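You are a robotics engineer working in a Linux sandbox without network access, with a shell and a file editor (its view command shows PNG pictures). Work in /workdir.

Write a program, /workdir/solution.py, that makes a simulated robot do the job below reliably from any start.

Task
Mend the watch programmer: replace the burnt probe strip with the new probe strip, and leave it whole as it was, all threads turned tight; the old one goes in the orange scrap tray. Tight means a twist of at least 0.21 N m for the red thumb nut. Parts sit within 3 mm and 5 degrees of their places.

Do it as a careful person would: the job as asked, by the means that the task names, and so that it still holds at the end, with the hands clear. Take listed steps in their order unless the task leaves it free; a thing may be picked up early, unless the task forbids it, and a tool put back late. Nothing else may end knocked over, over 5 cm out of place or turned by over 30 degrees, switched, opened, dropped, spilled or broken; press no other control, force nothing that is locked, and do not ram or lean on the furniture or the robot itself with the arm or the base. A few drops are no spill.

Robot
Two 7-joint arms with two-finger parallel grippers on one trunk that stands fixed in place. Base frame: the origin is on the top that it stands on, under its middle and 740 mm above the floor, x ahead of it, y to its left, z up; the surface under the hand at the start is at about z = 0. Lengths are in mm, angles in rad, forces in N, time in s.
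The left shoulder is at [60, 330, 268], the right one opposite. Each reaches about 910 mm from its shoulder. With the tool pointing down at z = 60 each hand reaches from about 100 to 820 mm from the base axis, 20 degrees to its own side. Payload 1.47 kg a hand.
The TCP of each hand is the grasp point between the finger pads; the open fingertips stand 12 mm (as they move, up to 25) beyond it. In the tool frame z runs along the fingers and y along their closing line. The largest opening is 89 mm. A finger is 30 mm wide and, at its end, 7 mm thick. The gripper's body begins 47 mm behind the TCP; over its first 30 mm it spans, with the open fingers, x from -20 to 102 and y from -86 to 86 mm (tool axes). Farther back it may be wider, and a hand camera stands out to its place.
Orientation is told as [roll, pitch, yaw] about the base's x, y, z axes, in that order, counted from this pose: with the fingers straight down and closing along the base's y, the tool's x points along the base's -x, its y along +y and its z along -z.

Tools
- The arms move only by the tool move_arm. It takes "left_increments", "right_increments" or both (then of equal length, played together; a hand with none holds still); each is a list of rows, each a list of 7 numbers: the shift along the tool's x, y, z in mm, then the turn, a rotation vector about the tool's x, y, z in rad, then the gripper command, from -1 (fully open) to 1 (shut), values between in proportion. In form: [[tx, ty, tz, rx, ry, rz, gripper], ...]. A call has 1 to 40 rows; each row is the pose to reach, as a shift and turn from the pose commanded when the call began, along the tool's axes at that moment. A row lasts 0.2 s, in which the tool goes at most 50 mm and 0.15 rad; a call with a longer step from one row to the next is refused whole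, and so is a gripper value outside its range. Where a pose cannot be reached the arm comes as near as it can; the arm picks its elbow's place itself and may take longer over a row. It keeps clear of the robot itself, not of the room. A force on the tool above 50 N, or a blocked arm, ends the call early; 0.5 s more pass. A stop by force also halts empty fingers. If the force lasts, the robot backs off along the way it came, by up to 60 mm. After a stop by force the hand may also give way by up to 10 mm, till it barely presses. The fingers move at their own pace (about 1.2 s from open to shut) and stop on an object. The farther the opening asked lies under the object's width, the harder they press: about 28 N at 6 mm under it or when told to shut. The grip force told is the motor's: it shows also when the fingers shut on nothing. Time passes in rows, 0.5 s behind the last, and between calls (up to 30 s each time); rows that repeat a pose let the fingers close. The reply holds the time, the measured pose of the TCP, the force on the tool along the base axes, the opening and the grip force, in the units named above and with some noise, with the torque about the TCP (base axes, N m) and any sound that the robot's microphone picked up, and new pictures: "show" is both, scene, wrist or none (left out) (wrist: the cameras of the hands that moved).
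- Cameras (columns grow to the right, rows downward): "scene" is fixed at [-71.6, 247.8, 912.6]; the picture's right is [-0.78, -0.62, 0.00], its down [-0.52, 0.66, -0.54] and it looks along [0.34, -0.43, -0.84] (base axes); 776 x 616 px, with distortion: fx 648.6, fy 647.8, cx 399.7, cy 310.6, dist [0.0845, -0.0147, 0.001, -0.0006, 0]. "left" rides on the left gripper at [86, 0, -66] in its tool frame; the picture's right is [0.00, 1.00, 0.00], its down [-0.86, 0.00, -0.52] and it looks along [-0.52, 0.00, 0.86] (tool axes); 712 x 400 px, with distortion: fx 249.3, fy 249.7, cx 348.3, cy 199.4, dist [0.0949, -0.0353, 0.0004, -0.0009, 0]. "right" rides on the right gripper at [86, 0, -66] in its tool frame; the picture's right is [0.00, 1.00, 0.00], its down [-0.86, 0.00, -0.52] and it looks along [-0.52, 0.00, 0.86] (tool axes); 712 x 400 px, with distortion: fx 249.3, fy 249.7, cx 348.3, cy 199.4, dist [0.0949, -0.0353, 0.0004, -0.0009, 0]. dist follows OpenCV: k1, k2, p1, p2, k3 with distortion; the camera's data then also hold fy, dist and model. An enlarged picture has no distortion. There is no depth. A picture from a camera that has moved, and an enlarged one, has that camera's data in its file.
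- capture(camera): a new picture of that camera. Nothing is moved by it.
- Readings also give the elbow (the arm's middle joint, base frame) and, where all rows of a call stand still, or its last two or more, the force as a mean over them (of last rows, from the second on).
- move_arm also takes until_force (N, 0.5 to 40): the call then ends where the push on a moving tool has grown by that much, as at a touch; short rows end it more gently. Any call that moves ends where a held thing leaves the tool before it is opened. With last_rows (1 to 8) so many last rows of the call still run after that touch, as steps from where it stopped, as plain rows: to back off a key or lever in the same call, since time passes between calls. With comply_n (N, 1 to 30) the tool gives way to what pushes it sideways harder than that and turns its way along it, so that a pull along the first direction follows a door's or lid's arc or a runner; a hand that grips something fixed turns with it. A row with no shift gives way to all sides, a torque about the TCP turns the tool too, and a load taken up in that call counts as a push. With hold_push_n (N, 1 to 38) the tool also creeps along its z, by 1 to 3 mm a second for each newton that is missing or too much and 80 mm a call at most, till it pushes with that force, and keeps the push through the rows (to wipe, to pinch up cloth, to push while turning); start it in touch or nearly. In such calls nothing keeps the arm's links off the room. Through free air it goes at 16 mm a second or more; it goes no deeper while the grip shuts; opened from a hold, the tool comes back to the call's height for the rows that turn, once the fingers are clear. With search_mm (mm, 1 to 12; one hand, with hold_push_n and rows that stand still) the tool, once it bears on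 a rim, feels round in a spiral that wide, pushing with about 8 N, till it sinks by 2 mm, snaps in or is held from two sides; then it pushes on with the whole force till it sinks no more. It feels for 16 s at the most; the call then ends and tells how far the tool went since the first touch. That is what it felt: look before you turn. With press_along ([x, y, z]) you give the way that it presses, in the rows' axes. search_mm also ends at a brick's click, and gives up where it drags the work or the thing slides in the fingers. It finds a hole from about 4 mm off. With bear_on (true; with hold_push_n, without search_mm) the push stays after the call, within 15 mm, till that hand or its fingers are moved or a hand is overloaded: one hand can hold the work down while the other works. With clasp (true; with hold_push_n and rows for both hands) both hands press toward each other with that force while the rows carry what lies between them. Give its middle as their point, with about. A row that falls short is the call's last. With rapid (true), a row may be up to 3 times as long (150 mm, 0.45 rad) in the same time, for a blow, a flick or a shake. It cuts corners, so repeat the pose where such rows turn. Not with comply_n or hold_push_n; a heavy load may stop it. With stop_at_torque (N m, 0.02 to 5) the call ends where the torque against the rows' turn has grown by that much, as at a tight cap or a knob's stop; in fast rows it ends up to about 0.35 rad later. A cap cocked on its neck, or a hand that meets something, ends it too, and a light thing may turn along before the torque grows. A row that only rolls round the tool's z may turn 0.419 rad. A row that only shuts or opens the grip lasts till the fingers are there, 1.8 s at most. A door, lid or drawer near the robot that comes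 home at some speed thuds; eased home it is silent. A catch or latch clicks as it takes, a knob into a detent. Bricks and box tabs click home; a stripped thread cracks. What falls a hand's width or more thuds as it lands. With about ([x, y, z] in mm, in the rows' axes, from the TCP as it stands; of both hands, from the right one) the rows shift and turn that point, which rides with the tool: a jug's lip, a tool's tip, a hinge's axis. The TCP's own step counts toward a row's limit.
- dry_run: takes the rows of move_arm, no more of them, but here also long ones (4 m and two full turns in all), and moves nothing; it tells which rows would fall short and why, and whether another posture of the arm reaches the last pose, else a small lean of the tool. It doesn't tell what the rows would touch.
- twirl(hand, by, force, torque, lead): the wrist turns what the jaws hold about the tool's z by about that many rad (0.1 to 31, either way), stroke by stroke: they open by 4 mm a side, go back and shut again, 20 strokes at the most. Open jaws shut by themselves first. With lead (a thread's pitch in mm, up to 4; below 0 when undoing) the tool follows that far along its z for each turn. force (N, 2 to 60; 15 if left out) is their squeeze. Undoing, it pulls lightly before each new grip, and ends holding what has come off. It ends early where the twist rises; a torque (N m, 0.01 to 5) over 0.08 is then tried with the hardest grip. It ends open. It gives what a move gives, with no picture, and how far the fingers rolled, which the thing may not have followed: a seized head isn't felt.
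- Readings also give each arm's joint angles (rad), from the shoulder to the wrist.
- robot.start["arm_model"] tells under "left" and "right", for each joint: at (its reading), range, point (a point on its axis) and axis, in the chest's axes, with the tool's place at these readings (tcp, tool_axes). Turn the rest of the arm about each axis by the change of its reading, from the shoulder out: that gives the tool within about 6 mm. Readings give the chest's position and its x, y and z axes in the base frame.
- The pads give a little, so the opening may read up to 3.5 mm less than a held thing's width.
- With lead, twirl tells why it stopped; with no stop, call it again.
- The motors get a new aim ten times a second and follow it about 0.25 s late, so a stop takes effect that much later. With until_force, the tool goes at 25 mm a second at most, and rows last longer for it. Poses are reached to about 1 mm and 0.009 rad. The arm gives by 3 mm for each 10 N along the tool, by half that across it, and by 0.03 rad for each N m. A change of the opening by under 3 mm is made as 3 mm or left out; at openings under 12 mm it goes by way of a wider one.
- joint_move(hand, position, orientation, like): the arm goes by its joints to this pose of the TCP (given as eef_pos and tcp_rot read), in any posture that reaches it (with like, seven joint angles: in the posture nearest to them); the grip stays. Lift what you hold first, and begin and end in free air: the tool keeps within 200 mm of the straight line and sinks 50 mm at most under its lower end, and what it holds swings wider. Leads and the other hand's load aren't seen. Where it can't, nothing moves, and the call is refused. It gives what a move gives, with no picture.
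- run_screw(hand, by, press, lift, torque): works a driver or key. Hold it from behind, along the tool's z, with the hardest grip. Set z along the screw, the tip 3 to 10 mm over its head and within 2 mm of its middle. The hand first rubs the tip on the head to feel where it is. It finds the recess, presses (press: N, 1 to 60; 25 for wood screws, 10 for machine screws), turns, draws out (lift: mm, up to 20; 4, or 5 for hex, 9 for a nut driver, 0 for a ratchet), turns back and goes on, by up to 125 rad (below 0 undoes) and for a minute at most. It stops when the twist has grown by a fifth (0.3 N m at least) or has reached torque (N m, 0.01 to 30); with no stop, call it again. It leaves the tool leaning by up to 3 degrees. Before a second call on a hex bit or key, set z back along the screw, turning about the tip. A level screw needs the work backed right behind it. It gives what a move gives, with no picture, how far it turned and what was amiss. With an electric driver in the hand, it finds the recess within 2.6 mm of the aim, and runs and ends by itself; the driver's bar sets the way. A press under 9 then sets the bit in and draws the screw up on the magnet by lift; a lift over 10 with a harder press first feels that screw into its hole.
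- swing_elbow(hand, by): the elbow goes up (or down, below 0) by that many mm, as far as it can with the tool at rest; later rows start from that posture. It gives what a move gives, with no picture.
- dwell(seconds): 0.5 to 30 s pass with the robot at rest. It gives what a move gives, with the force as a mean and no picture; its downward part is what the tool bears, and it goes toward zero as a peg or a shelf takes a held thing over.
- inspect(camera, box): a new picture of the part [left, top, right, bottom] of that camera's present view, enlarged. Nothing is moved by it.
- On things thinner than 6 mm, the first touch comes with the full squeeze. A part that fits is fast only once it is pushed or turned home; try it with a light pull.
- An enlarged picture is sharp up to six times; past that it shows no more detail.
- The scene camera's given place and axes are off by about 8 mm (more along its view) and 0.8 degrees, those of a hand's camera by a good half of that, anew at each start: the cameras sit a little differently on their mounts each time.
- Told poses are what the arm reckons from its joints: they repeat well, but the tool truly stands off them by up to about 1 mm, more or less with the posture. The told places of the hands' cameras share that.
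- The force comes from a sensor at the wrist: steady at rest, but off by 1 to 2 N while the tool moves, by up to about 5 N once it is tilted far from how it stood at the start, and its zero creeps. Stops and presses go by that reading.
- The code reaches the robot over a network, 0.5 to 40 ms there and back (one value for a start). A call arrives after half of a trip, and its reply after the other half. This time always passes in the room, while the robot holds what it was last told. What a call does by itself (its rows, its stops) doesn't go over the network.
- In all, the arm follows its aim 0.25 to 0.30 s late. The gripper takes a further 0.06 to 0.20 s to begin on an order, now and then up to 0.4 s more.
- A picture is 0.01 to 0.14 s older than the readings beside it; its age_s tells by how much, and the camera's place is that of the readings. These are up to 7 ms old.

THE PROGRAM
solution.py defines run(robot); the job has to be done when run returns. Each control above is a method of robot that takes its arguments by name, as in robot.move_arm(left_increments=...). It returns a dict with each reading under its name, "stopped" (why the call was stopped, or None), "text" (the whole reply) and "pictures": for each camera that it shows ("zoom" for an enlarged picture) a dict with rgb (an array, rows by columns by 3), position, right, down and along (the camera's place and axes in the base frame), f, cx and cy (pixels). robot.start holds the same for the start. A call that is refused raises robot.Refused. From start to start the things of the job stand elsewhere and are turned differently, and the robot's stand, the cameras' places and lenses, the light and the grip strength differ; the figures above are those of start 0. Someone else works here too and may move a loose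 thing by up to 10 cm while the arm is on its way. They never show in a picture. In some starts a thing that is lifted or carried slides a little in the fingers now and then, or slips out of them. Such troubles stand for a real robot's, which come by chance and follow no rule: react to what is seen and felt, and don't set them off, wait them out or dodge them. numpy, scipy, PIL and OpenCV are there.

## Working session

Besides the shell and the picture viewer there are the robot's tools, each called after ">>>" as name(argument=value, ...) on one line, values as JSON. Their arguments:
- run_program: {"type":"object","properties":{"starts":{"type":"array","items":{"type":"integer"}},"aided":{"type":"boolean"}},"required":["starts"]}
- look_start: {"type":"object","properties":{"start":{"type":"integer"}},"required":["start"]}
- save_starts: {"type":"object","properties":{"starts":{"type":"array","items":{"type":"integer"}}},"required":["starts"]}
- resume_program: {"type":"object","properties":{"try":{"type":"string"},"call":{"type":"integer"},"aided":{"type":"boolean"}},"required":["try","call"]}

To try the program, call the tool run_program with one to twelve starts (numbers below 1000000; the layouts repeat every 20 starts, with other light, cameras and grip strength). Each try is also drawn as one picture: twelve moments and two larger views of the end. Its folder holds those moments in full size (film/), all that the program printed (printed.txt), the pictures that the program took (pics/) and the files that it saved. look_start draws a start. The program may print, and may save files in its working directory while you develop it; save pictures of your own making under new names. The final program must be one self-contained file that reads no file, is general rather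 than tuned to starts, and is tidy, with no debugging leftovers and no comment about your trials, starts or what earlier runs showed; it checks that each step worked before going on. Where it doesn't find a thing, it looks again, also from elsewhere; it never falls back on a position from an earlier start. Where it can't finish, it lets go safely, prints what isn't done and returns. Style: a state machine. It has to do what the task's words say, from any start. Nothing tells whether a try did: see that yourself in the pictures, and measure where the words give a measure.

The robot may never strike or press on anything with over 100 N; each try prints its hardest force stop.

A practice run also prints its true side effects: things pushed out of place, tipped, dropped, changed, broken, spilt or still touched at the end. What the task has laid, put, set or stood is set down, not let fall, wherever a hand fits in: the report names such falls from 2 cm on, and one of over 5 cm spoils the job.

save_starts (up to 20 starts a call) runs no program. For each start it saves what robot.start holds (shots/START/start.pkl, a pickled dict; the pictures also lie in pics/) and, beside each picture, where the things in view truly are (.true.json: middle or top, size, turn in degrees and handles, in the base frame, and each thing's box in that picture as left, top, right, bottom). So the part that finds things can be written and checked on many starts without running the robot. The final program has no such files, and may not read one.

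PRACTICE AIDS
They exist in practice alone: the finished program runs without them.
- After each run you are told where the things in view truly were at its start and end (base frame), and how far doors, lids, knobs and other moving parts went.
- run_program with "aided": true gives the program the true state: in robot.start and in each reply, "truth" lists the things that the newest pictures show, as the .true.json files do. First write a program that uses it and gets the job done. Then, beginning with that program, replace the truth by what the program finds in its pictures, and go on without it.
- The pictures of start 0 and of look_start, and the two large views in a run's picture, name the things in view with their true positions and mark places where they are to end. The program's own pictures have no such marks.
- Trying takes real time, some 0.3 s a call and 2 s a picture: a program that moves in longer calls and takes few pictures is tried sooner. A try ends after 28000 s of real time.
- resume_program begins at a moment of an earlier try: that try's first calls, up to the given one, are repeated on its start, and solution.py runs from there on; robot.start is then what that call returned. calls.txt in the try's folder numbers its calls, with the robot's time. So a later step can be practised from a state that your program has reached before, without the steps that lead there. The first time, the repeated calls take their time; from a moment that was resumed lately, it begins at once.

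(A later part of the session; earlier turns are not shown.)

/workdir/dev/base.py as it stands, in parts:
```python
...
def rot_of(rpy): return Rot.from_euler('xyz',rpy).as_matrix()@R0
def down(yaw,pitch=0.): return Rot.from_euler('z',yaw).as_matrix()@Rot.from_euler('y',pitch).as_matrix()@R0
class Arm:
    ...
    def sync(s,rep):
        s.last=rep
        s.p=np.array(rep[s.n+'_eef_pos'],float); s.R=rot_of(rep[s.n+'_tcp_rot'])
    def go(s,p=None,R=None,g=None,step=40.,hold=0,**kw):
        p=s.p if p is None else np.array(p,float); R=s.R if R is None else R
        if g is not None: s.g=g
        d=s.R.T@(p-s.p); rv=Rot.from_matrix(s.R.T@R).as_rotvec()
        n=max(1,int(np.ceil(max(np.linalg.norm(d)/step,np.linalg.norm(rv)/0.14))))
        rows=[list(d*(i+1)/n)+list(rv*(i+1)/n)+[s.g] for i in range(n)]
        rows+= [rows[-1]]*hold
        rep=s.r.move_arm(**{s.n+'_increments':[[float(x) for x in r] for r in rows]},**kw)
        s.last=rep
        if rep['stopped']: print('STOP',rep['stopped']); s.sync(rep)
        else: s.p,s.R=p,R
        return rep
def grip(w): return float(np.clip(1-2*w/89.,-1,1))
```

>>> run_program(starts=[1], aided=true)

```text
start 1: the program ran to its end; ended at 17 s after 14 calls; force stops 0; side effects: none; picture: runs/002_start1/film.png
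truly, at the start (base frame, mm): new probe strip middle [269.0, 228.0, 10.0], turned -36.0 degrees; nest plate middle [280.0, -55.0, 53.0], turned -90.0 degrees; clamp bar middle [280.0, -55.0, 75.0], turned -90.0 degrees; blue watch module middle [280.0, 20.0, 60.0], turned -90.0 degrees; blue watch module middle [280.0, -30.0, 60.0], turned -90.0 degrees; blue watch module middle [280.0, -80.0, 60.0], turned -90.0 degrees; blue watch module middle [280.0, -130.0, 60.0], turned -90.0 degrees; red thumb nut middle [280.0, 60.0, 93.0], turned -90.0 degrees; red thumb nut middle [280.0, -170.0, 93.0], turned -90.0 degrees; orange scrap tray top [330.0, -375.0, 4.0], turned -90.0 degrees; leaflet middle [545.0, 24.0, 133.0], turned -88.0 degrees; orange scrap tray middle [330.0, -375.0, 17.0], turned -90.0 degrees
truly, at the end (base frame, mm): new probe strip middle [269.0, 228.0, 10.0], turned -36.0 degrees; nest plate middle [280.0, -55.0, 53.0], turned -90.0 degrees; clamp bar middle [280.0, -55.0, 75.0], turned -90.0 degrees; blue watch module middle [280.0, 20.0, 60.0], turned -90.0 degrees; blue watch module middle [280.0, -30.0, 60.0], turned -90.0 degrees; blue watch module middle [280.0, -80.0, 60.0], turned -90.0 degrees; blue watch module middle [280.0, -130.0, 60.0], turned -90.0 degrees; red thumb nut middle [280.0, 60.0, 93.0], turned -90.0 degrees; red thumb nut middle [280.0, -170.0, 93.0], turned -90.0 degrees; orange scrap tray top [330.0, -375.0, 4.0], turned -90.0 degrees; orange scrap tray middle [330.0, -375.0, 17.0], turned -90.0 degrees; leaflet middle [545.0, 24.0, 133.0], turned -88.0 degrees
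, 60.0], 'size': [33.0, 39.0, 11.0], 'yaw': -90.0, 'tilt': 0, 'foot_top_z': [55.0, 66.0]}, {'name': 'red thumb nut', 'centre': [280.0, 60.0, 93.0], 'size': [30.0, 30.0, 19.0], 'yaw': -90.0, 'tilt': 0, 'foot_top_z': [84.0, 103.0]}, {'name': 'red thumb nut', 'centre': [280.0, -170.0, 93.0], 'size': [30.0, 30.0, 19.0], 'yaw': -90.0, 'tilt': 0, 'foot_top_z': [84.0, 103.0]}, {'name': 'orange scrap tray', 'top': [330.0, -375.0, 4.0], 'size': [226.0, 86.0], 'yaw': -90.0}, {'name': 'leaflet', 'centre': [545.0, 24.0, 133.0], 'size': [420.0, 193.0, 265.0], 'yaw': -88.0, 'tilt': 0, 'foot_top_z': [0.0, 265.0]}, {'name': 'orange scrap tray', 'centre': [330.0, -375.0, 17.0], 'size': [260.0, 120.0, 34.0], 'yaw': -90.0, 'tilt': 0, 'foot_top_z': [0.0, 34.0]}]
clock: 3.0
left_eef_pos: [300.8, 329.3, 300.7]
left_tcp_rot: [0.002, 0.0, 0.002]
left_wrist_force: [0.1, -0.2, -0.2]
left_ft_torque: [0.04, 0.02, 0.0]
left_grip_width: 88.8
left_grip_force: 0.1
left_joint angles: [0.457, -0.89, -0.291, 2.498, -0.227, 1.515, -2.857]
left_elbow: [-109.1, 429.9, 491.1]
right_eef_pos: [511.8, -373.8, 286.4]
right_tcp_rot: [0.0, 0.0, 0.002]
right_wrist_force: [-0.1, 0.0, -0.2]
right_ft_torque: [0.0, -0.01, 0.0]
right_grip_width: 88.8
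right_grip_force: 0.0
right_joint angles: [1.508, -0.602, -1.29, 1.93, -0.581, 1.428, -2.775]
right_elbow: [101.1, -487.1, 518.0]
left joints allow a turn about the tool's z of: [1.745, -6.283]
chest position: [-0.1, 0.1, 268.1]
chest axes: [[1.0, 0.0, 0.0], [0.0, 1.0, 0.0], [0.0, 0.0, 1.0]]
dict_keys(['stopped', 'text', 'clock', 'left_eef_pos', 'left_tcp_rot', 'left_wrist_force', 'left_ft_torque', 'left_grip_width', 'left_grip_force', 'left_joint angles', 'left_elbow', 'right_eef_pos', 'right_tcp_rot', 'right_wrist_force', 'right_ft_torque', 'right_grip_width', 'right_grip_force', 'right_joint angles', 'right_elbow', "left joints allow a turn about the tool's z of", 'chest position', 'chest axes', 'truth', 'pictures'])
taken
4.17 times; it has an f, cx and cy of its own
{'position': array([ -15. , -240.2, 1035. ]), 'right': array([ 0.5185, -0.8551,  0.    ]), 'down': array([-0.794 , -0.4815, -0.3711]), 'along': array([ 0.3173,  0.1924, -0.9286]), 'f': 2726.3, 'cx': 448.7, 'cy': 1075.8, 'age_s': 0.037} (616, 776, 3)
{'position': array([204.7, -55.2, 287.3]), 'right': array([-5.0e-04,  1.0e+00,  2.9e-03]), 'down': array([ 0.8568, -0.001 ,  0.5157]), 'along': array([ 0.5157,  0.0027, -0.8568]), 'f': 461.9, 'cx': 352.5, 'cy': 286.1, 'age_s': 0.051} (398, 712, 3)
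```

```bash
cd /workdir; ls -R runs/002_start1 | head -70; cat runs/002_start1/calls.txt | cut -c1-200; head -c 600 runs/002_start1/printed.txt
```

```text
runs/002_start1:
calls.txt
film
film.png
pics
printed.txt
solution.py

runs/002_start1/film:
00_0s.png
01_0s.png
02_3s.png
03_3s.png
04_3s.png
05_9s.png
06_9s.png
07_17s.png
08_17s.png
09_17s.png
10_17s.png
11_17s.png

runs/002_start1/pics:
000_left.json
000_left.png
000_right.json
000_right.png
000_scene.json
000_scene.png
002_scene.json
002_scene.png
003_zoom.json
003_zoom.png
004_zoom.json
004_zoom.png
005_zoom.json
005_zoom.png
006_zoom.json
006_zoom.png
007_zoom.json
007_zoom.png
008_zoom.json
008_zoom.png
009_left.json
009_left.png
010_zoom.json
010_zoom.png
011_left.json
011_left.png
012_left.json
012_left.png
014_left.json
014_left.png
015_left.json
015_left.png
1 3.0 s move_arm
2 3.0 s capture
3 3.0 s inspect
4 3.1 s inspect
5 3.2 s inspect
6 3.2 s inspect
7 3.2 s inspect
8 3.3 s inspect
9 6.0 s move_arm
10 6.1 s inspect
11 7.6 s move_arm
12 9.0 s move_arm
13 12.7 s move_arm
14 16.9 s move_arm
['Refused', 'start']
[{'name': 'new probe strip', 'centre': [269.0, 228.0, 10.0], 'size': [190.0, 30.0, 20.0], 'yaw': -36.0, 'tilt': 0, 'foot_top_z': [0.0, 20.0]}, {'name': 'nest plate', 'centre': [280.0, -55.0, 53.0], 'size': [256.0, 54.0, 12.0], 'yaw': -90.0, 'tilt': 0, 'foot_top_z': [47.0, 58.0]}, {'name': 'clamp bar', 'centre': [280.0, -55.0, 75.0], 'size': [256.0, 24.0, 18.0], 'yaw': -90.0, 'tilt': 0, 'foot_top_z': [66.0, 84.0]}, {'name': 'blue watch module', 'centre': [280.0, 20.0, 60.0], 'size': [33.0, 39.0, 11.0], 'yaw': -90.0, 'tilt': 0, 'foot_top_z': [55.0, 66.0]}, {'name': 'blue wat
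```

```bash
cd /workdir; cat > dev/mont.py <<'E'
import sys
from PIL import Image, ImageDraw
out=sys.argv[1]; cols=int(sys.argv[2]); sc=float(sys.argv[3]); fs=sys.argv[4:]
ims=[Image.open(f).convert('RGB') for f in fs]
ims=[i.resize((int(i.width*sc),int(i.height*sc)),Image.LANCZOS) if sc!=1 else i for i in ims]
w=max(i.width for i in ims); h=max(i.height for i in ims)
W=Image.new('RGB',(w*cols,h*((len(ims)+cols-1)//cols)))
for k,i in enumerate(ims):
    ImageDraw.Draw(i).text((3,3),'/'.join(fs[k].split('/')[-3:]),fill=(255,255,0))
    W.paste(i,((k%cols)*w,(k//cols)*h))
W.save(out)
E
P=runs/002_start1/pics; python3 dev/mont.py m0.png 2 1 $P/003_zoom.png $P/004_zoom.png $P/005_zoom.png $P/006_zoom.png $P/007_zoom.png $P/008_zoom.png;  python3 dev/mont.py m1.png 2 1 $P/009_left.png $P/010_zoom.png $P/01[1245]_left.png
```

```text
(no output)
```

View /workdir/m0.png

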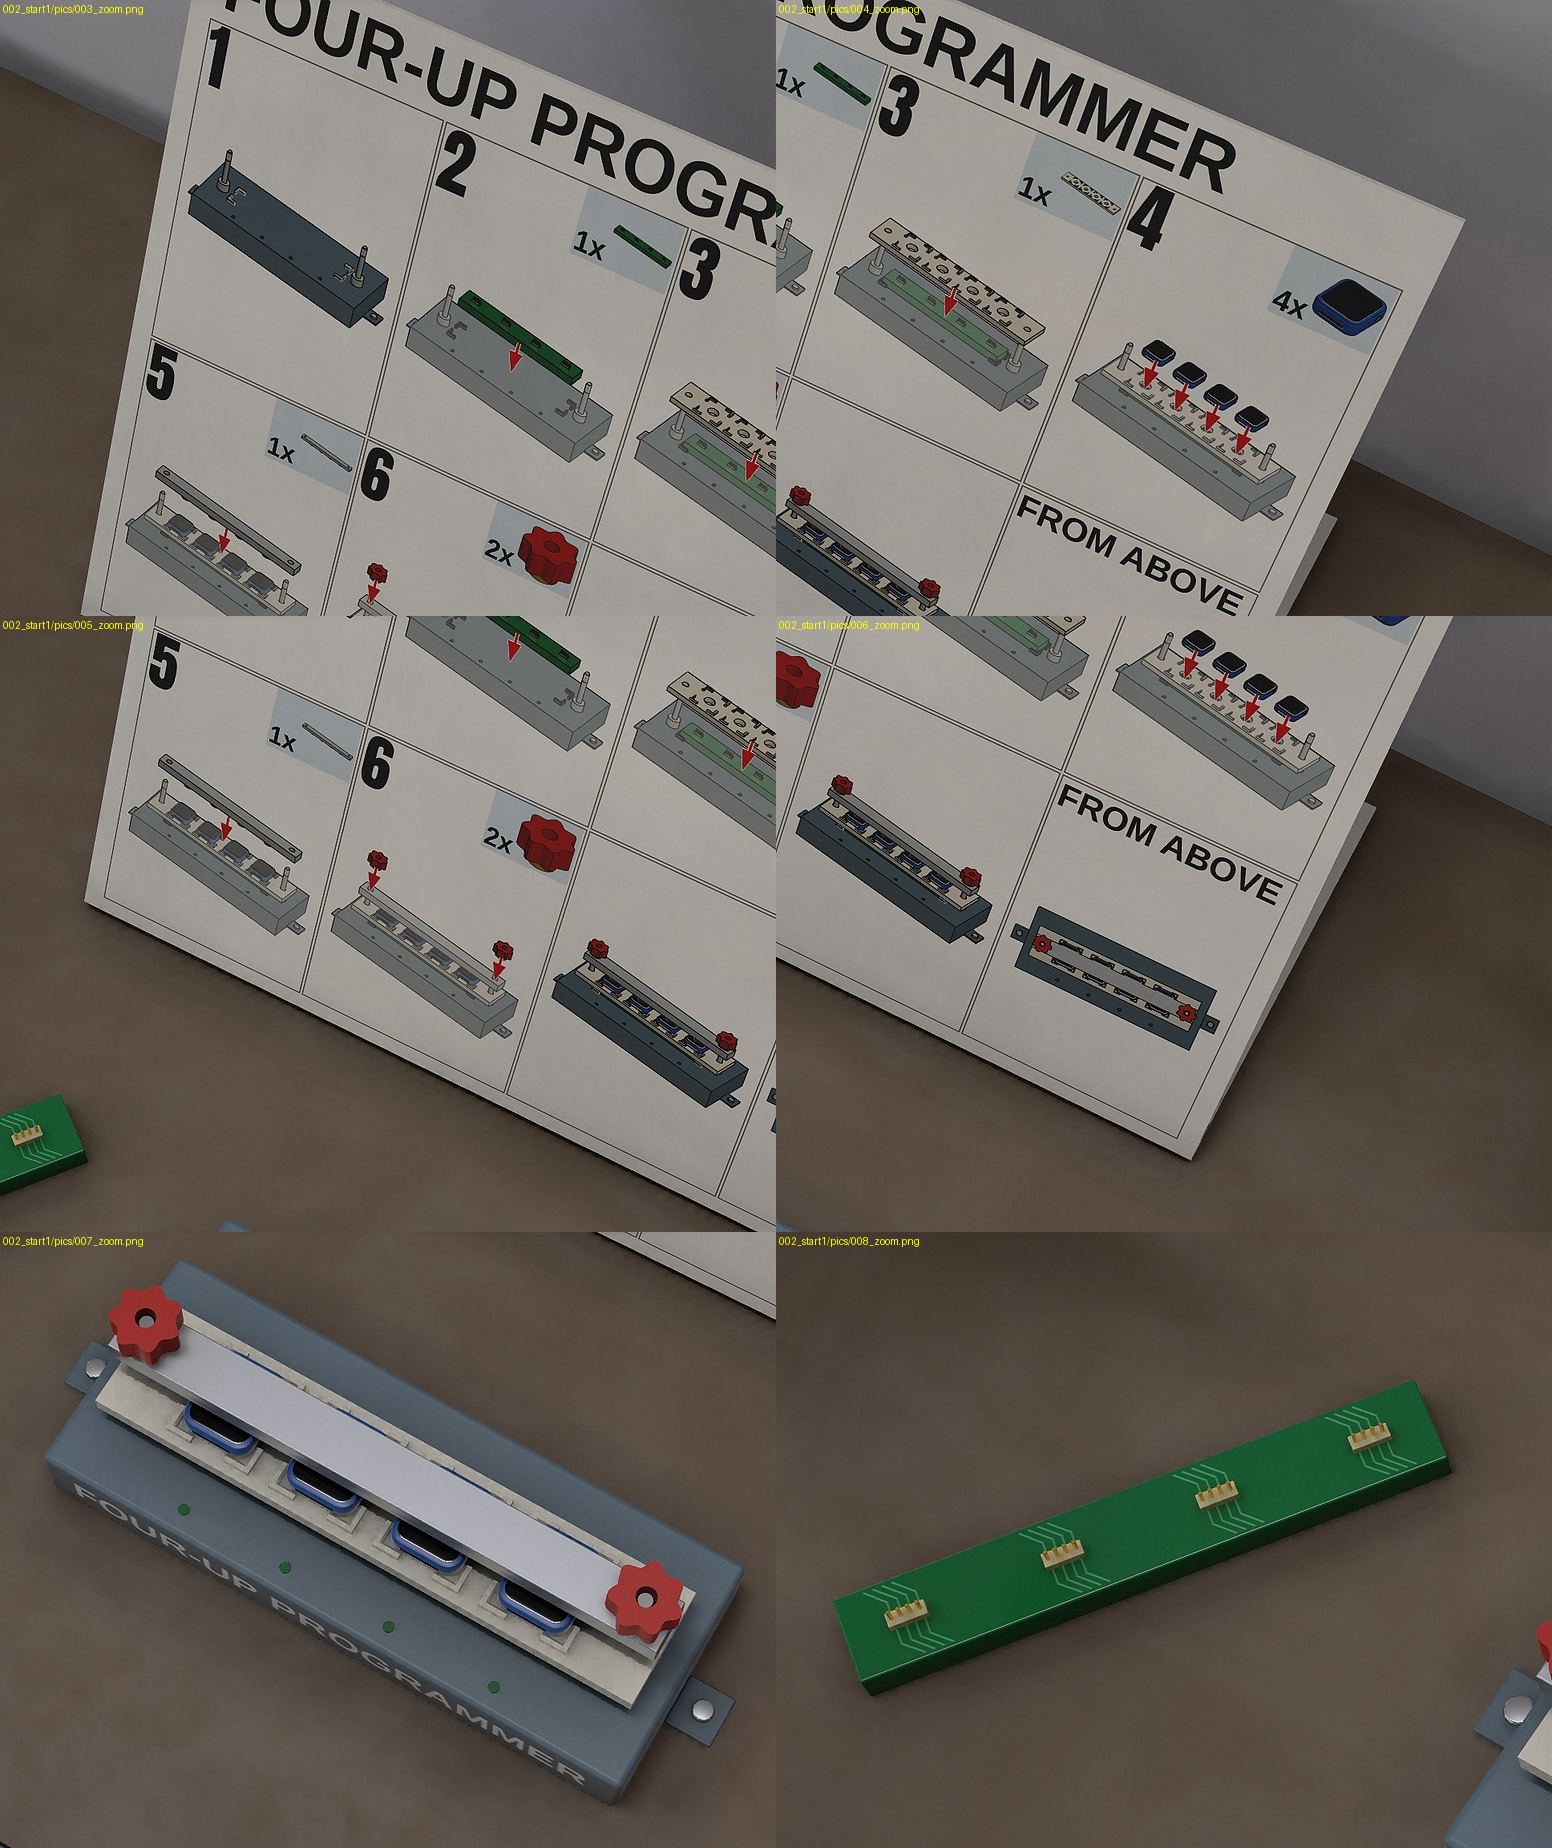

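View /workdir/m1.png

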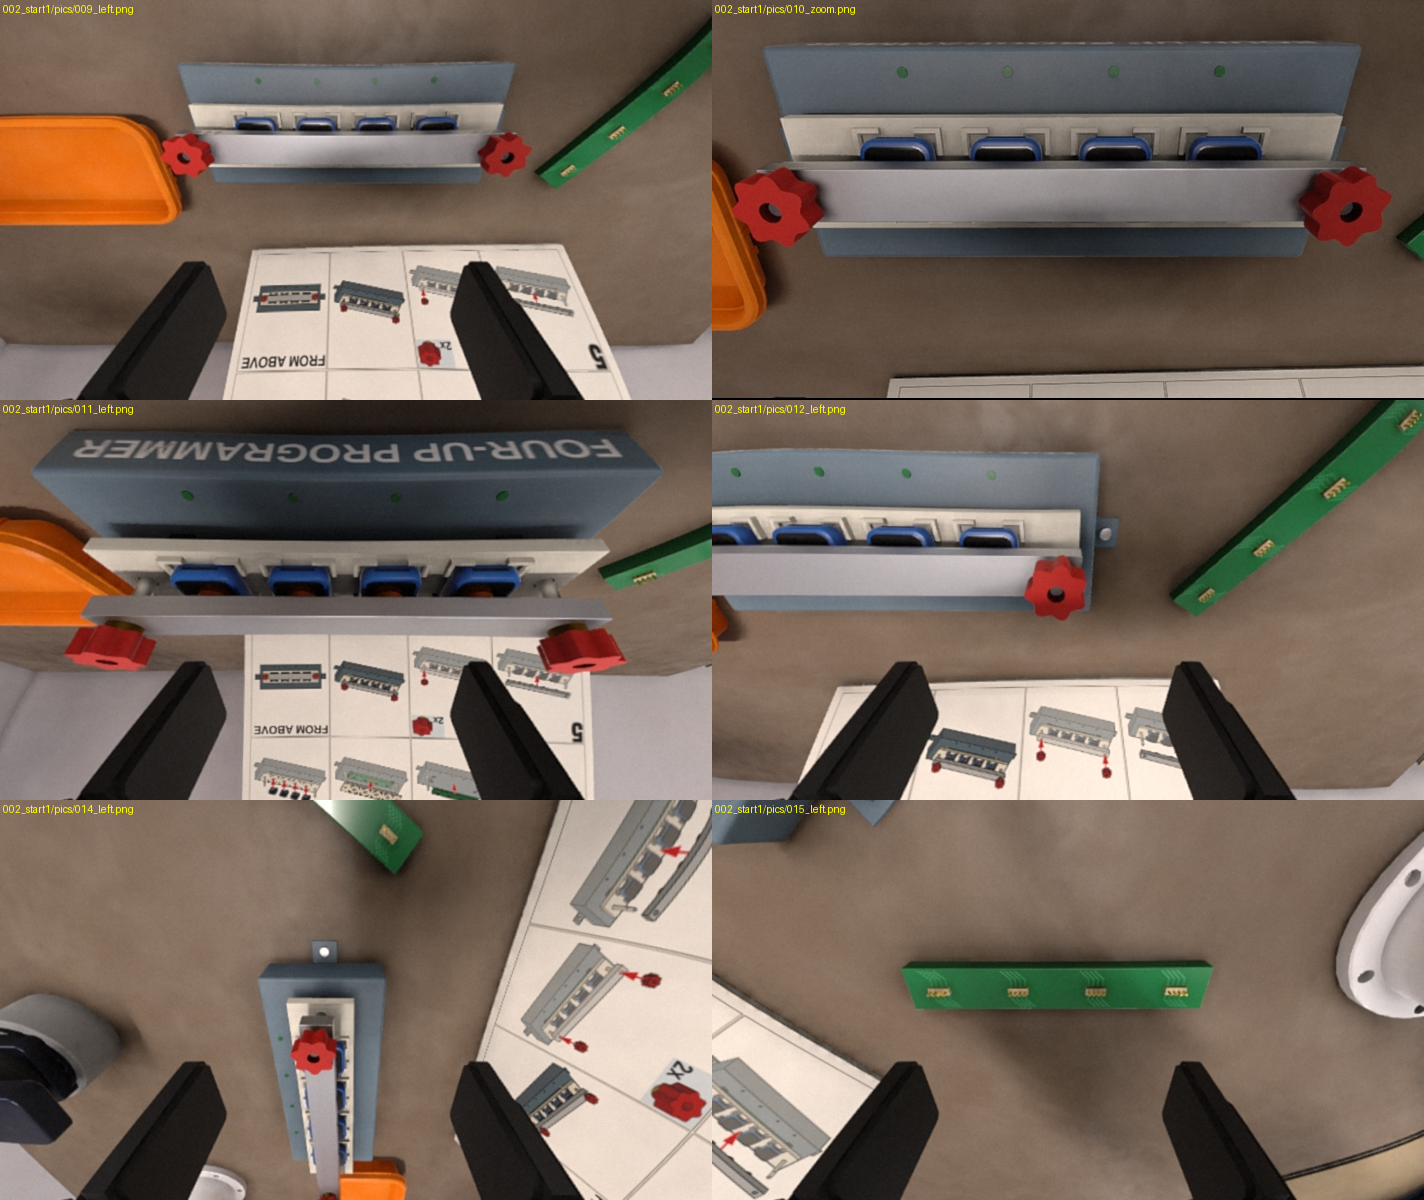

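```bash
cd /workdir; cat >> dev/base.py <<'E'
def brief(rep,h,tag=''):
    known=('clock','left_','right_','chest','truth')
    extra=[l for l in rep['text'].split('\n') if not l.startswith(known)]
    print(tag,'t',rep.get('clock'),rep.get(h+'_eef_pos'),rep.get(h+'_tcp_rot'),'F',rep.get(h+'_wrist_force'),'T',rep.get(h+'_ft_torque'),'w',rep.get(h+'_grip_width'),rep.get(h+'_grip_force'),'|',rep['stopped'],'|',extra)
def tr(rep,*names):
    for t in rep.get('truth',[]):
        if any(n in t['name'] for n in names) and 'centre' in t: print('    ',t['name'],t['centre'],t['yaw'],t['tilt'],t['size'],t['foot_top_z'])
E
cat dev/base.py > solution.py; cat >> solution.py <<'E'
def run(robot):
    L=Arm(robot,'left'); R=Arm(robot,'right')
    L.go([380,330,200],down(0))
    for w in (89,70,55,40,30,20,10,0):
        L.go([380,330,34],g=grip(w),hold=6)
        rep=L.go([380,330,4],step=1.0,until_force=3)
        brief(rep,'left',w)
    L.go([380,330,150],g=grip(50))
    rep=L.go([280,60,150],show='wrist'); brief(rep,'left')
    rep=L.go([280,60,110],show='wrist',step=15); brief(rep,'left')
    robot.inspect(camera='left',box=[260,130,440,300])
    for i in range(3):
        rep=robot.twirl(hand='left',by=-12,force=20,lead=-1.25); brief(rep,'left','twirl'); tr(rep,'nut'); print(rep.keys())
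        rep=robot.capture(camera='left'); tr(rep,'nut')
        robot.inspect(camera='left',box=[260,130,440,300])
        if rep['stopped']: break
E
```

```text
(no output)
```

>>> run_program(starts=[1], aided=true)

```text
start 1: the program ran to its end; ended at 218 s after 30 calls; force stops 0; side effects: none; picture: runs/003_start1/film.png
truly, at the start (base frame, mm): new probe strip middle [269.0, 228.0, 10.0], turned -36.0 degrees; nest plate middle [280.0, -55.0, 53.0], turned -90.0 degrees; clamp bar middle [280.0, -55.0, 75.0], turned -90.0 degrees; blue watch module middle [280.0, 20.0, 60.0], turned -90.0 degrees; blue watch module middle [280.0, -30.0, 60.0], turned -90.0 degrees; blue watch module middle [280.0, -80.0, 60.0], turned -90.0 degrees; blue watch module middle [280.0, -130.0, 60.0], turned -90.0 degrees; red thumb nut middle [280.0, 60.0, 93.0], turned -90.0 degrees; red thumb nut middle [280.0, -170.0, 93.0], turned -90.0 degrees; orange scrap tray top [330.0, -375.0, 4.0], turned -90.0 degrees; leaflet middle [545.0, 24.0, 133.0], turned -88.0 degrees; orange scrap tray middle [330.0, -375.0, 17.0], turned -90.0 degrees
truly, at the end (base frame, mm): new probe strip middle [269.0, 228.0, 10.0], turned -36.0 degrees; nest plate middle [280.0, -55.0, 53.0], turned -90.0 degrees; clamp bar middle [280.0, -55.0, 75.0], turned -90.0 degrees; blue watch module middle [280.0, 20.0, 60.0], turned -90.0 degrees; blue watch module middle [280.0, -30.0, 60.0], turned -90.0 degrees; blue watch module middle [280.0, -80.0, 60.0], turned -90.0 degrees; blue watch module middle [280.0, -130.0, 60.0], turned -90.0 degrees; red thumb nut middle [280.0, 60.0, 101.0], turned 172.0 degrees; red thumb nut middle [280.0, -170.0, 93.0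], turned -90.0 degrees; orange scrap tray top [330.0, -375.0, 4.0], turned -90.0 degrees; leaflet middle [545.0, 24.0, 133.0], turned -88.0 degrees; orange scrap tray middle [330.0, -375.0, 17.0], turned -90.0 degrees
ict_keys(['stopped', 'text', 'clock', 'left_eef_pos', 'left_tcp_rot', 'left_wrist_force', 'left_mean force', 'left_ft_torque', 'left_grip_width', 'left_grip_force', 'left_joint angles', 'left_elbow', 'right_eef_pos', 'right_tcp_rot', 'right_wrist_force', 'right_mean force', 'right_ft_torque', 'right_grip_width', 'right_grip_force', 'right_joint angles', 'right_elbow', 'chest position', 'chest axes', 'fingers rolled', 'strokes', 'truth', 'pictures'])
     red thumb nut [280.0, 60.0, 96.0] -122.0 0 [30.0, 30.0, 19.0] [86.0, 105.0]
     red thumb nut [280.0, -170.0, 93.0] -90.0 0 [30.0, 30.0, 19.0] [84.0, 103.0]
twirl t 157.1 [280.3, 60.3, 114.5] [-0.003, 0.005, -1.133] F [0.2, 0.0, -0.3] T [0.01, 0.04, 0.0] w 44.8 0.1 | None | ['fingers rolled: -12.008', 'strokes: 5']
     red thumb nut [280.0, 60.0, 98.0] -155.0 0 [30.0, 30.0, 19.0] [89.0, 108.0]
     red thumb nut [280.0, -170.0, 93.0] -90.0 0 [30.0, 30.0, 19.0] [84.0, 103.0]
dict_keys(['stopped', 'text', 'clock', 'left_eef_pos', 'left_tcp_rot', 'left_wrist_force', 'left_mean force', 'left_ft_torque', 'left_grip_width', 'left_grip_force', 'left_joint angles', 'left_elbow', 'right_eef_pos', 'right_tcp_rot', 'right_wrist_force', 'right_mean force', 'right_ft_torque', 'right_grip_width', 'right_grip_force', 'right_joint angles', 'right_elbow', 'chest position', 'chest axes', 'fingers rolled', 'strokes', 'truth', 'pictures'])
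     red thumb nut [280.0, 60.0, 98.0] -155.0 0 [30.0, 30.0, 19.0] [89.0, 108.0]
     red thumb nut [280.0, -170.0, 93.0] -90.0 0 [30.0, 30.0, 19.0] [84.0, 103.0]
twirl t 217.6 [280.3, 61.2, 116.4] [-0.012, -0.009, -1.7] F [0.0, -0.3, -0.6] T [0.05, 0.01, 0.01] w 45.2 0.1 | None | ['fingers rolled: -12.008', 'strokes: 5']
     red thumb nut [280.0, 60.0, 101.0] 172.0 0 [30.0, 30.0, 19.0] [91.0, 110.0]
     red thumb nut [280.0, -170.0, 93.0] -90.0 0 [30.0, 30.0, 19.0] [84.0, 103.0]
dict_keys(['stopped', 'text', 'clock', 'left_eef_pos', 'left_tcp_rot', 'left_wrist_force', 'left_mean force', 'left_ft_torque', 'left_grip_width', 'left_grip_force', 'left_joint angles', 'left_elbow', 'right_eef_pos', 'right_tcp_rot', 'right_wrist_force', 'right_mean force', 'right_ft_torque', 'right_grip_width', 'right_grip_force', 'right_joint angles', 'right_elbow', 'chest position', 'chest axes', 'fingers rolled', 'strokes', 'truth', 'pictures'])
     red thumb nut [280.0, 60.0, 101.0] 172.0 0 [30.0, 30.0, 19.0] [91.0, 110.0]
     red thumb nut [280.0, -170.0, 93.0] -90.0 0 [30.0, 30.0, 19.0] [84.0, 103.0]
```

```bash
cd /workdir; grep -v dict_keys runs/003_start1/printed.txt | cut -c1-260| head -24; cat runs/003_start1/calls.txt | tail -14; P=runs/003_start1/pics; ls $P | grep png; python3 dev/mont.py m0.png 2 1 $P/0[1-9]*.png
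```

```text
STOP stopped in row 24 (left hand): the force on the tool changed by as much as was asked; the commanded pose now lies on the row's line, as far along as the tool got
89 t 10.5 [380.3, 329.1, 12.1] [0.0, 0.0, 0.0] F [0.5, -0.2, 0.5] T [-0.02, 0.04, 0.0] w 88.8 0.0 | stopped in row 24 (left hand): the force on the tool changed by as much as was asked; the commanded pose now lies on the row's line, as far along as the tool go
STOP stopped in row 18 (left hand): the force on the tool changed by as much as was asked; the commanded pose now lies on the row's line, as far along as the tool got
70 t 16.5 [380.4, 331.0, 18.5] [0.0, 0.0, 0.0] F [0.2, 0.1, 0.2] T [0.02, 0.02, 0.0] w 70.0 0.0 | stopped in row 18 (left hand): the force on the tool changed by as much as was asked; the commanded pose now lies on the row's line, as far along as the tool got 
STOP stopped in row 14 (left hand): the force on the tool changed by as much as was asked; the commanded pose now lies on the row's line, as far along as the tool got
55 t 21.8 [379.4, 329.6, 21.7] [0.002, 0.0, 0.0] F [0.1, 0.2, 0.1] T [-0.02, 0.0, 0.0] w 54.8 0.0 | stopped in row 14 (left hand): the force on the tool changed by as much as was asked; the commanded pose now lies on the row's line, as far along as the tool go
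STOP stopped in row 13 (left hand): the force on the tool changed by as much as was asked; the commanded pose now lies on the row's line, as far along as the tool got
40 t 26.9 [380.4, 329.8, 24.2] [0.0, 0.002, 0.0] F [-0.2, -0.4, 0.9] T [0.01, 0.01, -0.02] w 40.0 0.0 | stopped in row 13 (left hand): the force on the tool changed by as much as was asked; the commanded pose now lies on the row's line, as far along as the too
STOP stopped in row 11 (left hand): the force on the tool changed by as much as was asked; the commanded pose now lies on the row's line, as far along as the tool got
30 t 31.6 [380.2, 330.4, 24.8] [0.0, 0.002, 0.0] F [0.6, -0.1, 0.2] T [0.03, 0.06, 0.01] w 30.0 0.0 | stopped in row 11 (left hand): the force on the tool changed by as much as was asked; the commanded pose now lies on the row's line, as far along as the tool 
STOP stopped in row 11 (left hand): the force on the tool changed by as much as was asked; the commanded pose now lies on the row's line, as far along as the tool got
20 t 36.4 [379.8, 330.1, 25.1] [0.0, 0.002, 0.0] F [-0.1, 0.2, 0.5] T [0.02, 0.0, 0.0] w 20.0 0.1 | stopped in row 11 (left hand): the force on the tool changed by as much as was asked; the commanded pose now lies on the row's line, as far along as the tool go
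STOP stopped in row 12 (left hand): the force on the tool changed by as much as was asked; the commanded pose now lies on the row's line, as far along as the tool got
10 t 41.2 [379.5, 329.9, 25.1] [0.0, 0.002, -0.002] F [-0.1, -0.7, 0.2] T [0.03, 0.01, -0.01] w 10.0 0.5 | stopped in row 12 (left hand): the force on the tool changed by as much as was asked; the commanded pose now lies on the row's line, as far along as the 
STOP stopped in row 12 (left hand): the force on the tool changed by as much as was asked; the commanded pose now lies on the row's line, as far along as the tool got
0 t 46.0 [380.2, 329.3, 24.3] [0.0, 0.002, 0.0] F [0.1, -0.6, 0.2] T [0.05, 0.02, 0.0] w 0.0 22.4 | stopped in row 12 (left hand): the force on the tool changed by as much as was asked; the commanded pose now lies on the row's line, as far along as the tool go
 t 50.3 [280.1, 61.4, 150.0] [0.0, -0.002, 0.0] F [0.2, 0.0, -0.3] T [0.0, 0.03, 0.0] w 50.4 0.1 | None | ["left joints allow a turn about the tool's z of: [1.571, -5.411]"]
 t 52.3 [279.7, 60.8, 109.5] [0.0, -0.002, 0.0] F [0.2, 0.0, 0.0] T [0.0, 0.02, 0.0] w 50.4 0.0 | None | ["left joints allow a turn about the tool's z of: [1.571, -5.411]"]
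twirl t 104.6 [279.1, 61.4, 112.2] [0.0, 0.0, 2.574] F [0.1, 0.1, -0.4] T [0.0, 0.01, 0.0] w 44.8 0.1 | None | ['fingers rolled: -12.008', 'strokes: 5']
     red thumb nut [280.0, 60.0, 96.0] -122.0 0 [30.0, 30.0, 19.0] [86.0, 105.0]
     red thumb nut [280.0, -170.0, 93.0] -90.0 0 [30.0, 30.0, 19.0] [84.0, 103.0]
     red thumb nut [280.0, 60.0, 96.0] -122.0 0 [30.0, 30.0, 19.0] [86.0, 105.0]
     red thumb nut [280.0, -170.0, 93.0] -90.0 0 [30.0, 30.0, 19.0] [84.0, 103.0]
twirl t 157.1 [280.3, 60.3, 114.5] [-0.003, 0.005, -1.133] F [0.2, 0.0, -0.3] T [0.01, 0.04, 0.0] w 44.8 0.1 | None | ['fingers rolled: -12.008', 'strokes: 5']
17 46.0 s move_arm
18 47.4 s move_arm
19 50.3 s move_arm
20 52.3 s move_arm
21 52.3 s inspect
22 104.6 s twirl
23 104.6 s capture
24 104.7 s inspect
25 157.1 s twirl
26 157.1 s capture
27 157.2 s inspect
28 217.6 s twirl
29 217.6 s capture
30 217.7 s inspect
000_left.png
000_right.png
000_scene.png
027_left.png
028_left.png
029_zoom.png
032_left.png
033_zoom.png
036_left.png
037_zoom.png
040_left.png
041_zoom.png
```

View /workdir/m0.png

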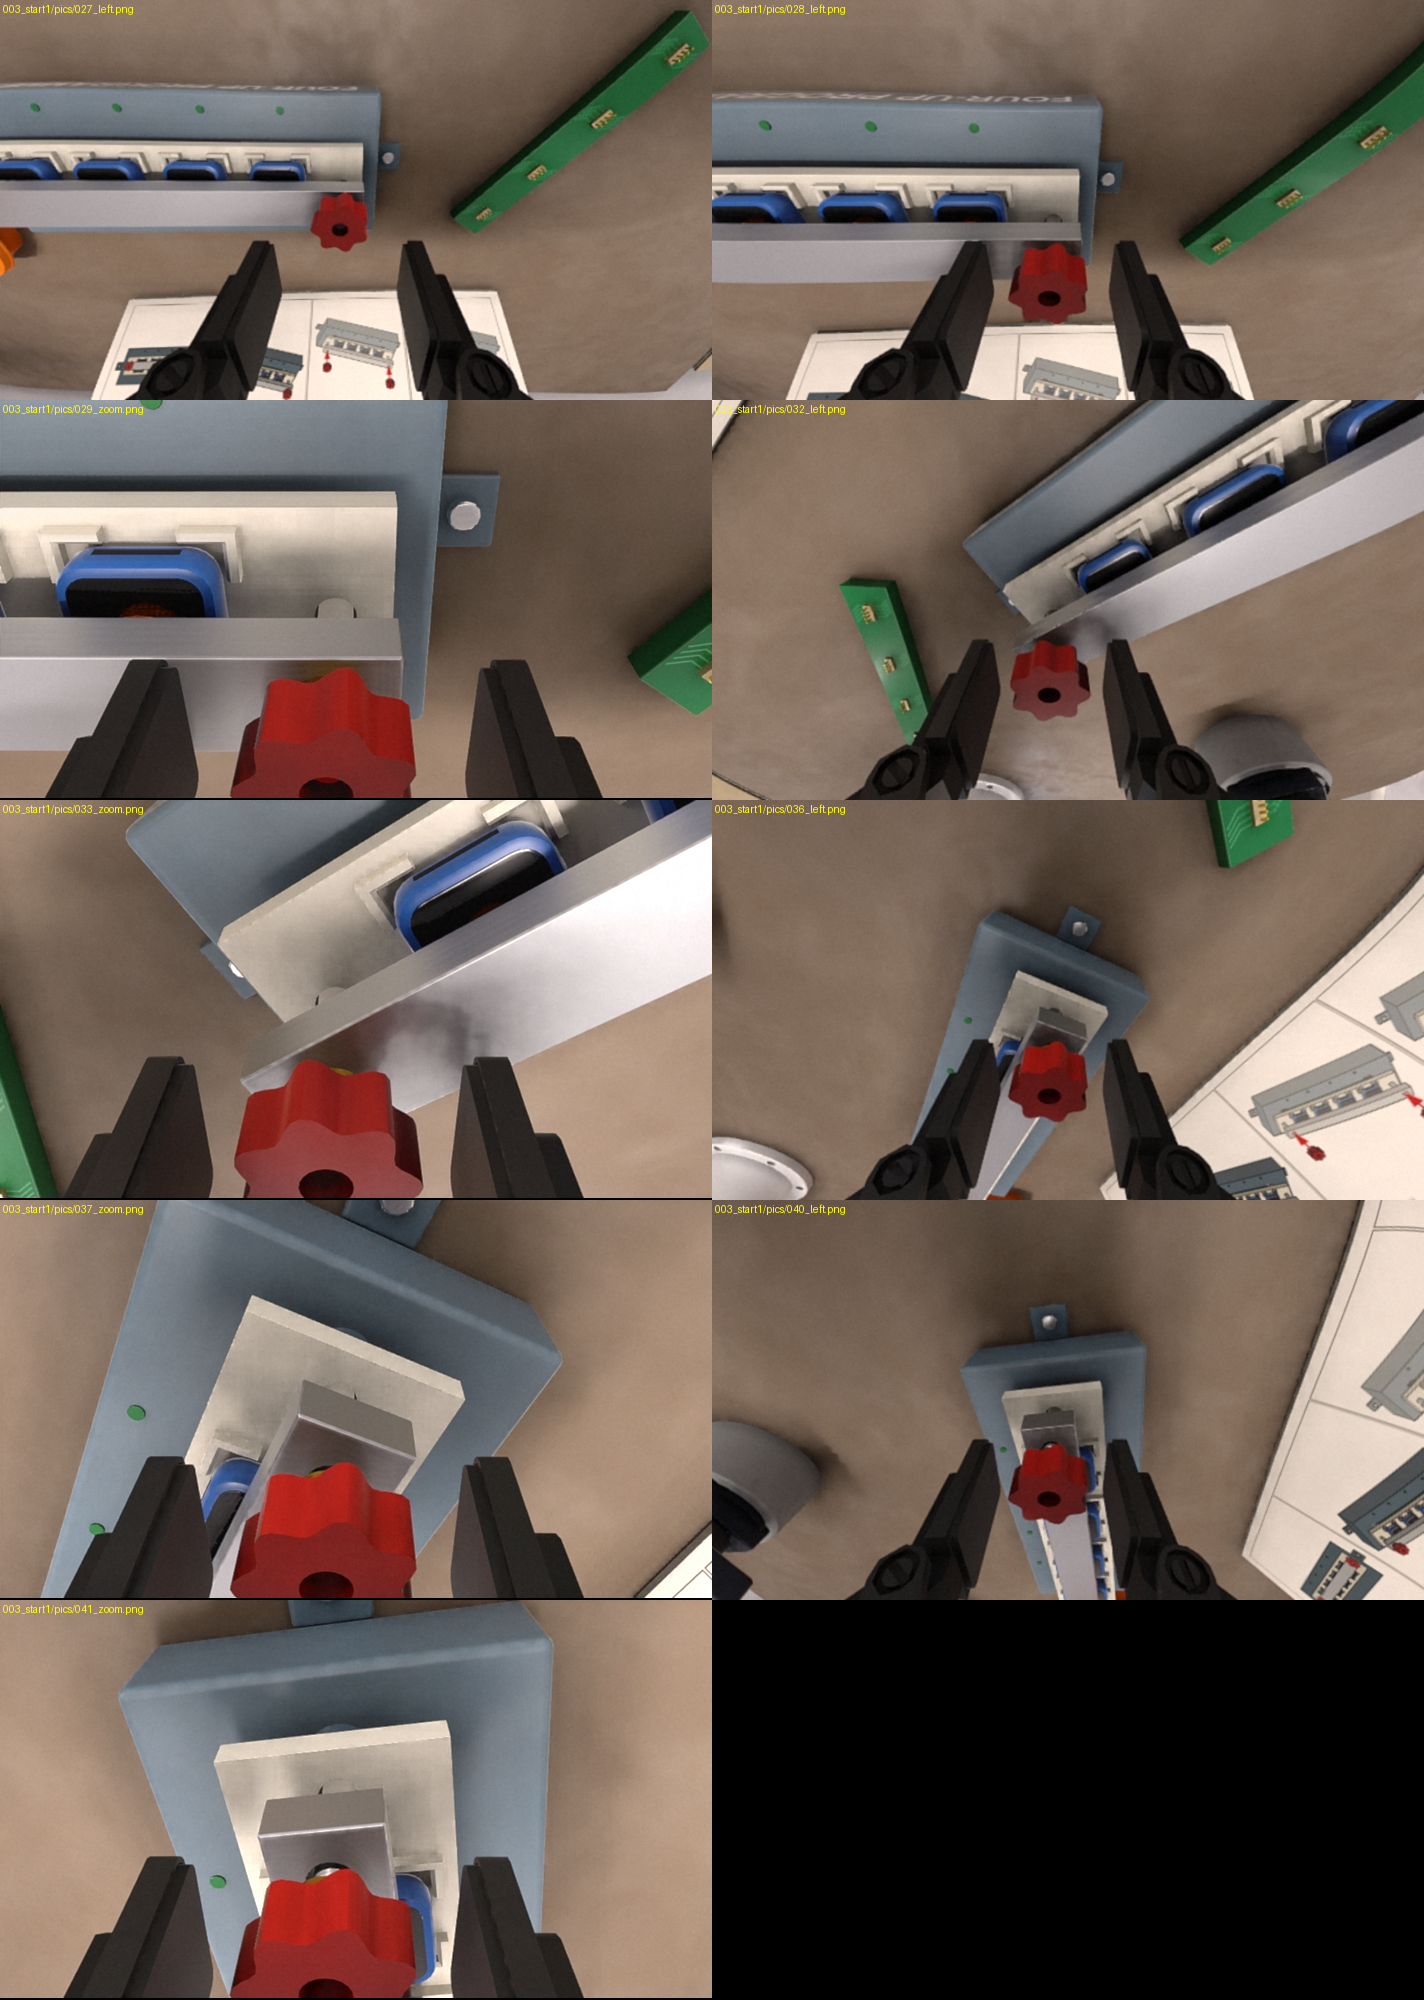

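```bash
cd /workdir; sed -i "s/if rep\['stopped'\]: print('STOP',rep\['stopped'\]); s.sync(rep)/if rep['stopped']: s.sync(rep)/" dev/base.py
cat dev/base.py > solution.py; cat >> solution.py <<'E'
def run(robot):
    L=Arm(robot,'left'); R=Arm(robot,'right')
    def e(rep,tag):
        print(tag,np.round(np.array(rep['right_eef_pos'])-R.p,1),np.round(Rot.from_matrix(rot_of(rep['right_tcp_rot'])@R.R.T).as_rotvec(),3),rep['clock'])
    e(R.go([400,-400,200],down(0)),'big')
    for i in range(3): e(R.go(),'zero')
    e(robot.dwell(seconds=2),'dwell')
    for d in ([0,0,-1],[0,0,-1],[.5,0,0],[.5,0,0],[-.5,0,0],[0,.5,0],[0,-1,0],[0,0,-5],[0,0,-5],[0,0,-20],[0,0,-20],[0,0,20],[0,0,20],[10,0,0],[-10,0,0],[0,50,0],[0,-50,0],[0,50,0],[0,-50,0]):
        e(R.go(R.p+d),d)
    e(R.go(R.p+[0,50,0],hold=5),'hold')
    e(R.go(R.p+[0,-50,0],hold=5),'hold')
    e(R.go(R.p+[0,50,0],step=3),'slow')
    e(R.go(R.p+[0,-50,0],step=3),'slow')
    rep=robot.twirl(hand='left',by=-31,force=20,lead=-1.25); brief(rep,'left','twirl')
    rep=robot.capture(camera='left'); tr(rep,'nut')
    L.sync(rep); L.g=1
    rep=L.go(L.p+[0,0,30],show='wrist'); brief(rep,'left'); tr(rep,'nut')
E
```

```text
(no output)
```

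>>> resume_program(try="runs/003_start1", call=30, aided=true)

```text
start 1: the program crashed; ended at 270 s after 30 calls; force stops 0; side effects: pg nut is still touched; picture: runs/004_start1/film.png
truly, at the start (base frame, mm): new probe strip middle [269.0, 228.0, 10.0], turned -36.0 degrees; nest plate middle [280.0, -55.0, 53.0], turned -90.0 degrees; clamp bar middle [280.0, -55.0, 75.0], turned -90.0 degrees; blue watch module middle [280.0, 20.0, 60.0], turned -90.0 degrees; blue watch module middle [280.0, -30.0, 60.0], turned -90.0 degrees; blue watch module middle [280.0, -80.0, 60.0], turned -90.0 degrees; blue watch module middle [280.0, -130.0, 60.0], turned -90.0 degrees; red thumb nut middle [280.0, 60.0, 93.0], turned -90.0 degrees; red thumb nut middle [280.0, -170.0, 93.0], turned -90.0 degrees; orange scrap tray top [330.0, -375.0, 4.0], turned -90.0 degrees; leaflet middle [545.0, 24.0, 133.0], turned -88.0 degrees; orange scrap tray middle [330.0, -375.0, 17.0], turned -90.0 degrees
truly, at the end (base frame, mm): new probe strip middle [269.0, 228.0, 10.0], turned -36.0 degrees; nest plate middle [280.0, -55.0, 53.0], turned -90.0 degrees; clamp bar middle [280.0, -55.0, 75.0], turned -90.0 degrees; blue watch module middle [280.0, 20.0, 60.0], turned -90.0 degrees; blue watch module middle [280.0, -30.0, 60.0], turned -90.0 degrees; blue watch module middle [280.0, -80.0, 60.0], turned -90.0 degrees; blue watch module middle [280.0, -130.0, 60.0], turned -90.0 degrees; red thumb nut middle [280.0, 60.0, 106.0], turned 62.0 degrees; red thumb nut middle [280.0, -170.0, 93.0], turned -90.0 degrees; orange scrap tray top [330.0, -375.0, 4.0], turned -90.0 degrees; orange scrap tray middle [330.0, -375.0, 17.0], turned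 -90.0 degrees; leaflet middle [545.0, 24.0, 133.0], turned -88.0 degrees
big [ 0.   0.4 -0.2] [ 0.    -0.004  0.002] 219.1
zero [ 0.3  0.3 -0.2] [0.    0.    0.002] 219.8
zero [ 0.4  0.3 -0.1] [0.    0.    0.002] 220.6
zero [ 0.4  0.3 -0.1] [0.    0.    0.002] 221.3
dwell [ 0.4  0.3 -0.1] [0.    0.    0.002] 223.9
[0, 0, -1] [ 0.4  0.2 -0.1] [0.    0.    0.002] 224.6
[0, 0, -1] [ 0.1  0.3 -0.3] [0.    0.    0.002] 225.4
[0.5, 0, 0] [-0.3  0.3 -0.2] [0.    0.    0.002] 226.1
[0.5, 0, 0] [-0.8  0.3 -0.2] [0.    0.    0.002] 226.9
[-0.5, 0, 0] [-0.3  0.3 -0.2] [0.    0.    0.002] 227.7
[0, 0.5, 0] [-0.3 -0.2 -0.2] [0.    0.    0.002] 228.4
[0, -1, 0] [ 0.3 -0.1 -0.2] [0.    0.    0.002] 229.2
[0, 0, -5] [-0.2  0.5  0.1] [-0.     0.002  0.002] 229.9
[0, 0, -5] [-0.3  0.7 -0.3] [-0.     0.002  0.004] 230.7
[0, 0, -20] [-0.3  0.  -0.5] [-0.     0.002  0.004] 231.4
[0, 0, -20] [0.1 0.3 0. ] [-0.     0.002  0.002] 232.2
[0, 0, 20] [-0.2 -0.3 -0.4] [0.    0.    0.002] 232.9
[0, 0, 20] [-0.1  0.4  0.5] [ 0.    -0.002  0.002] 233.7
[10, 0, 0] [-0.3 -0.4  0.3] [-0.     0.002  0.002] 234.4
[-10, 0, 0] [ 0.2  0.  -0.1] [0.    0.    0.004] 235.2
[0, 50, 0] [0.2 0.1 0.1] [-0.003  0.002  0.003] 236.2
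[0, -50, 0] [ 0.   0.  -0.2] [0.004 0.    0.002] 237.1
[0, 50, 0] [-0.3 -0.4 -0.3] [-0.002 -0.     0.002] 238.1
[0, -50, 0] [ 0.1 -0.4 -0.1] [0.003 0.    0.002] 239.0
hold [-0.2 -0.1  0. ] [0.    0.    0.002] 241.0
hold [-0.2  0.1 -0.2] [0.    0.    0.002] 242.9
slow [-0.4  0.1 -0.3] [0.    0.    0.004] 246.9
slow [-0.3 -0.2  0.1] [0.    0.    0.002] 250.8
twirl t 269.6 [280.2, 61.4, 122.6] [-0.009, 0.007, -0.482] F [0.2, 0.0, -0.6] T [0.01, 0.04, 0.0] w 30.4 28.1 | it has come off its thread and is still held | ['fingers rolled: -4.363', 'strokes: 2', 'stopped: it has come off its thread and is still held']
     red thumb nut [280.0, 60.0, 106.0] 62.0 2 [30.0, 30.0, 19.0] [96.0, 117.0]
     red thumb nut [280.0, -170.0, 93.0] -90.0 0 [30.0, 30.0, 19.0] [84.0, 103.0]
Traceback (most recent call last):
  File "solution.py", line 49, in run
    L.sync(rep); L.g=1
    ~~~~~~^^^^^
  File "solution.py", line 13, in sync
    s.p=np.array(rep[s.n+'_eef_pos'],float); s.R=rot_of(rep[s.n+'_tcp_rot'])
                 ~~~^^^^^^^^^^^^^^^^
KeyError: 'left_eef_pos'
```

```bash
cd /workdir; tail -3 runs/004_start1/calls.txt
cat >> dev/base.py <<'E'
def zoom_at(robot,cam,pic,P,half):
    d=np.array(P,float)-pic['position']; x=d@pic['right']/(d@pic['along']); y=d@pic['down']/(d@pic['along'])
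    k=pic.get('dist',[0]*5); r2=x*x+y*y; s=1+k[0]*r2+k[1]*r2*r2
    u=pic['cx']+pic['f']*x*s; v=pic['cy']+pic['f']*y*s
    h,w=pic['rgb'].shape[:2]; hv=half*h/w
    return robot.inspect(camera=cam,box=[int(max(0,u-half)),int(max(0,v-hv)),int(min(w,u+half)),int(min(h,v+hv))])
E
cat dev/base.py > solution.py; cat >> solution.py <<'E'
def run(robot):
    L=Arm(robot,'left'); R=Arm(robot,'right')
    L.g=1
    rep=L.go(L.p+[0,0,30],show='wrist'); brief(rep,'left'); tr(rep,'nut')
    zoom_at(robot,'left',rep['pictures']['left'],[280,60,100],70)
    L.go([150,120,150],down(0)); 
    L.go([150,120,50]); 
    rep=L.go([150,120,20],step=1.5,until_force=3); brief(rep,'left','down')
    rep=L.go(g=grip(50),show='wrist'); tr(rep,'nut')
    L.go([150,120,200])
    L.go([300,250,200])
    R.go([280,-170,170],down(0),g=grip(50))
    rep=R.go([280,-170,110],step=15); brief(rep,'right')
    for i in range(2):
        rep=robot.twirl(hand='right',by=-31,force=20,lead=-1.25); brief(rep,'right','twirl')
        if rep['stopped']: break
    R.sync(rep); R.g=1
    R.go(R.p+[0,0,30])
    R.go([420,-230,150],down(0));R.go([420,-230,50])
    rep=R.go([420,-230,20],step=1.5,until_force=3); brief(rep,'right','down')
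    rep=R.go(g=grip(50),show='wrist'); tr(rep,'nut')
    R.go([420,-230,200]); R.go([350,-400,220])
    rep=L.go([280,60,130],down(0),g=-1,show='wrist')
    zoom_at(robot,'left',rep['pictures']['left'],[280,60,84],60)
    rep=L.go([300,60,110],down(0,-0.7),g=-1,show='wrist')
    zoom_at(robot,'left',rep['pictures']['left'],[280,60,70],100)
    L.go([280,60,160],down(0))
    rep=L.go([280,-55,160],down(-np.pi/2),g=grip(45),show='wrist'); brief(rep,'left')
    rep=L.go([280,-55,96],step=15,until_force=5); brief(rep,'left')
    rep=L.go(g=1,show='wrist'); brief(rep,'left')
    rep=L.go([280,-55,140],step=3,show='both',hold=3); brief(rep,'left'); tr(rep,'bar')
E
```

```text
58 250.8 s move_arm
59 269.6 s twirl
60 269.7 s capture
```

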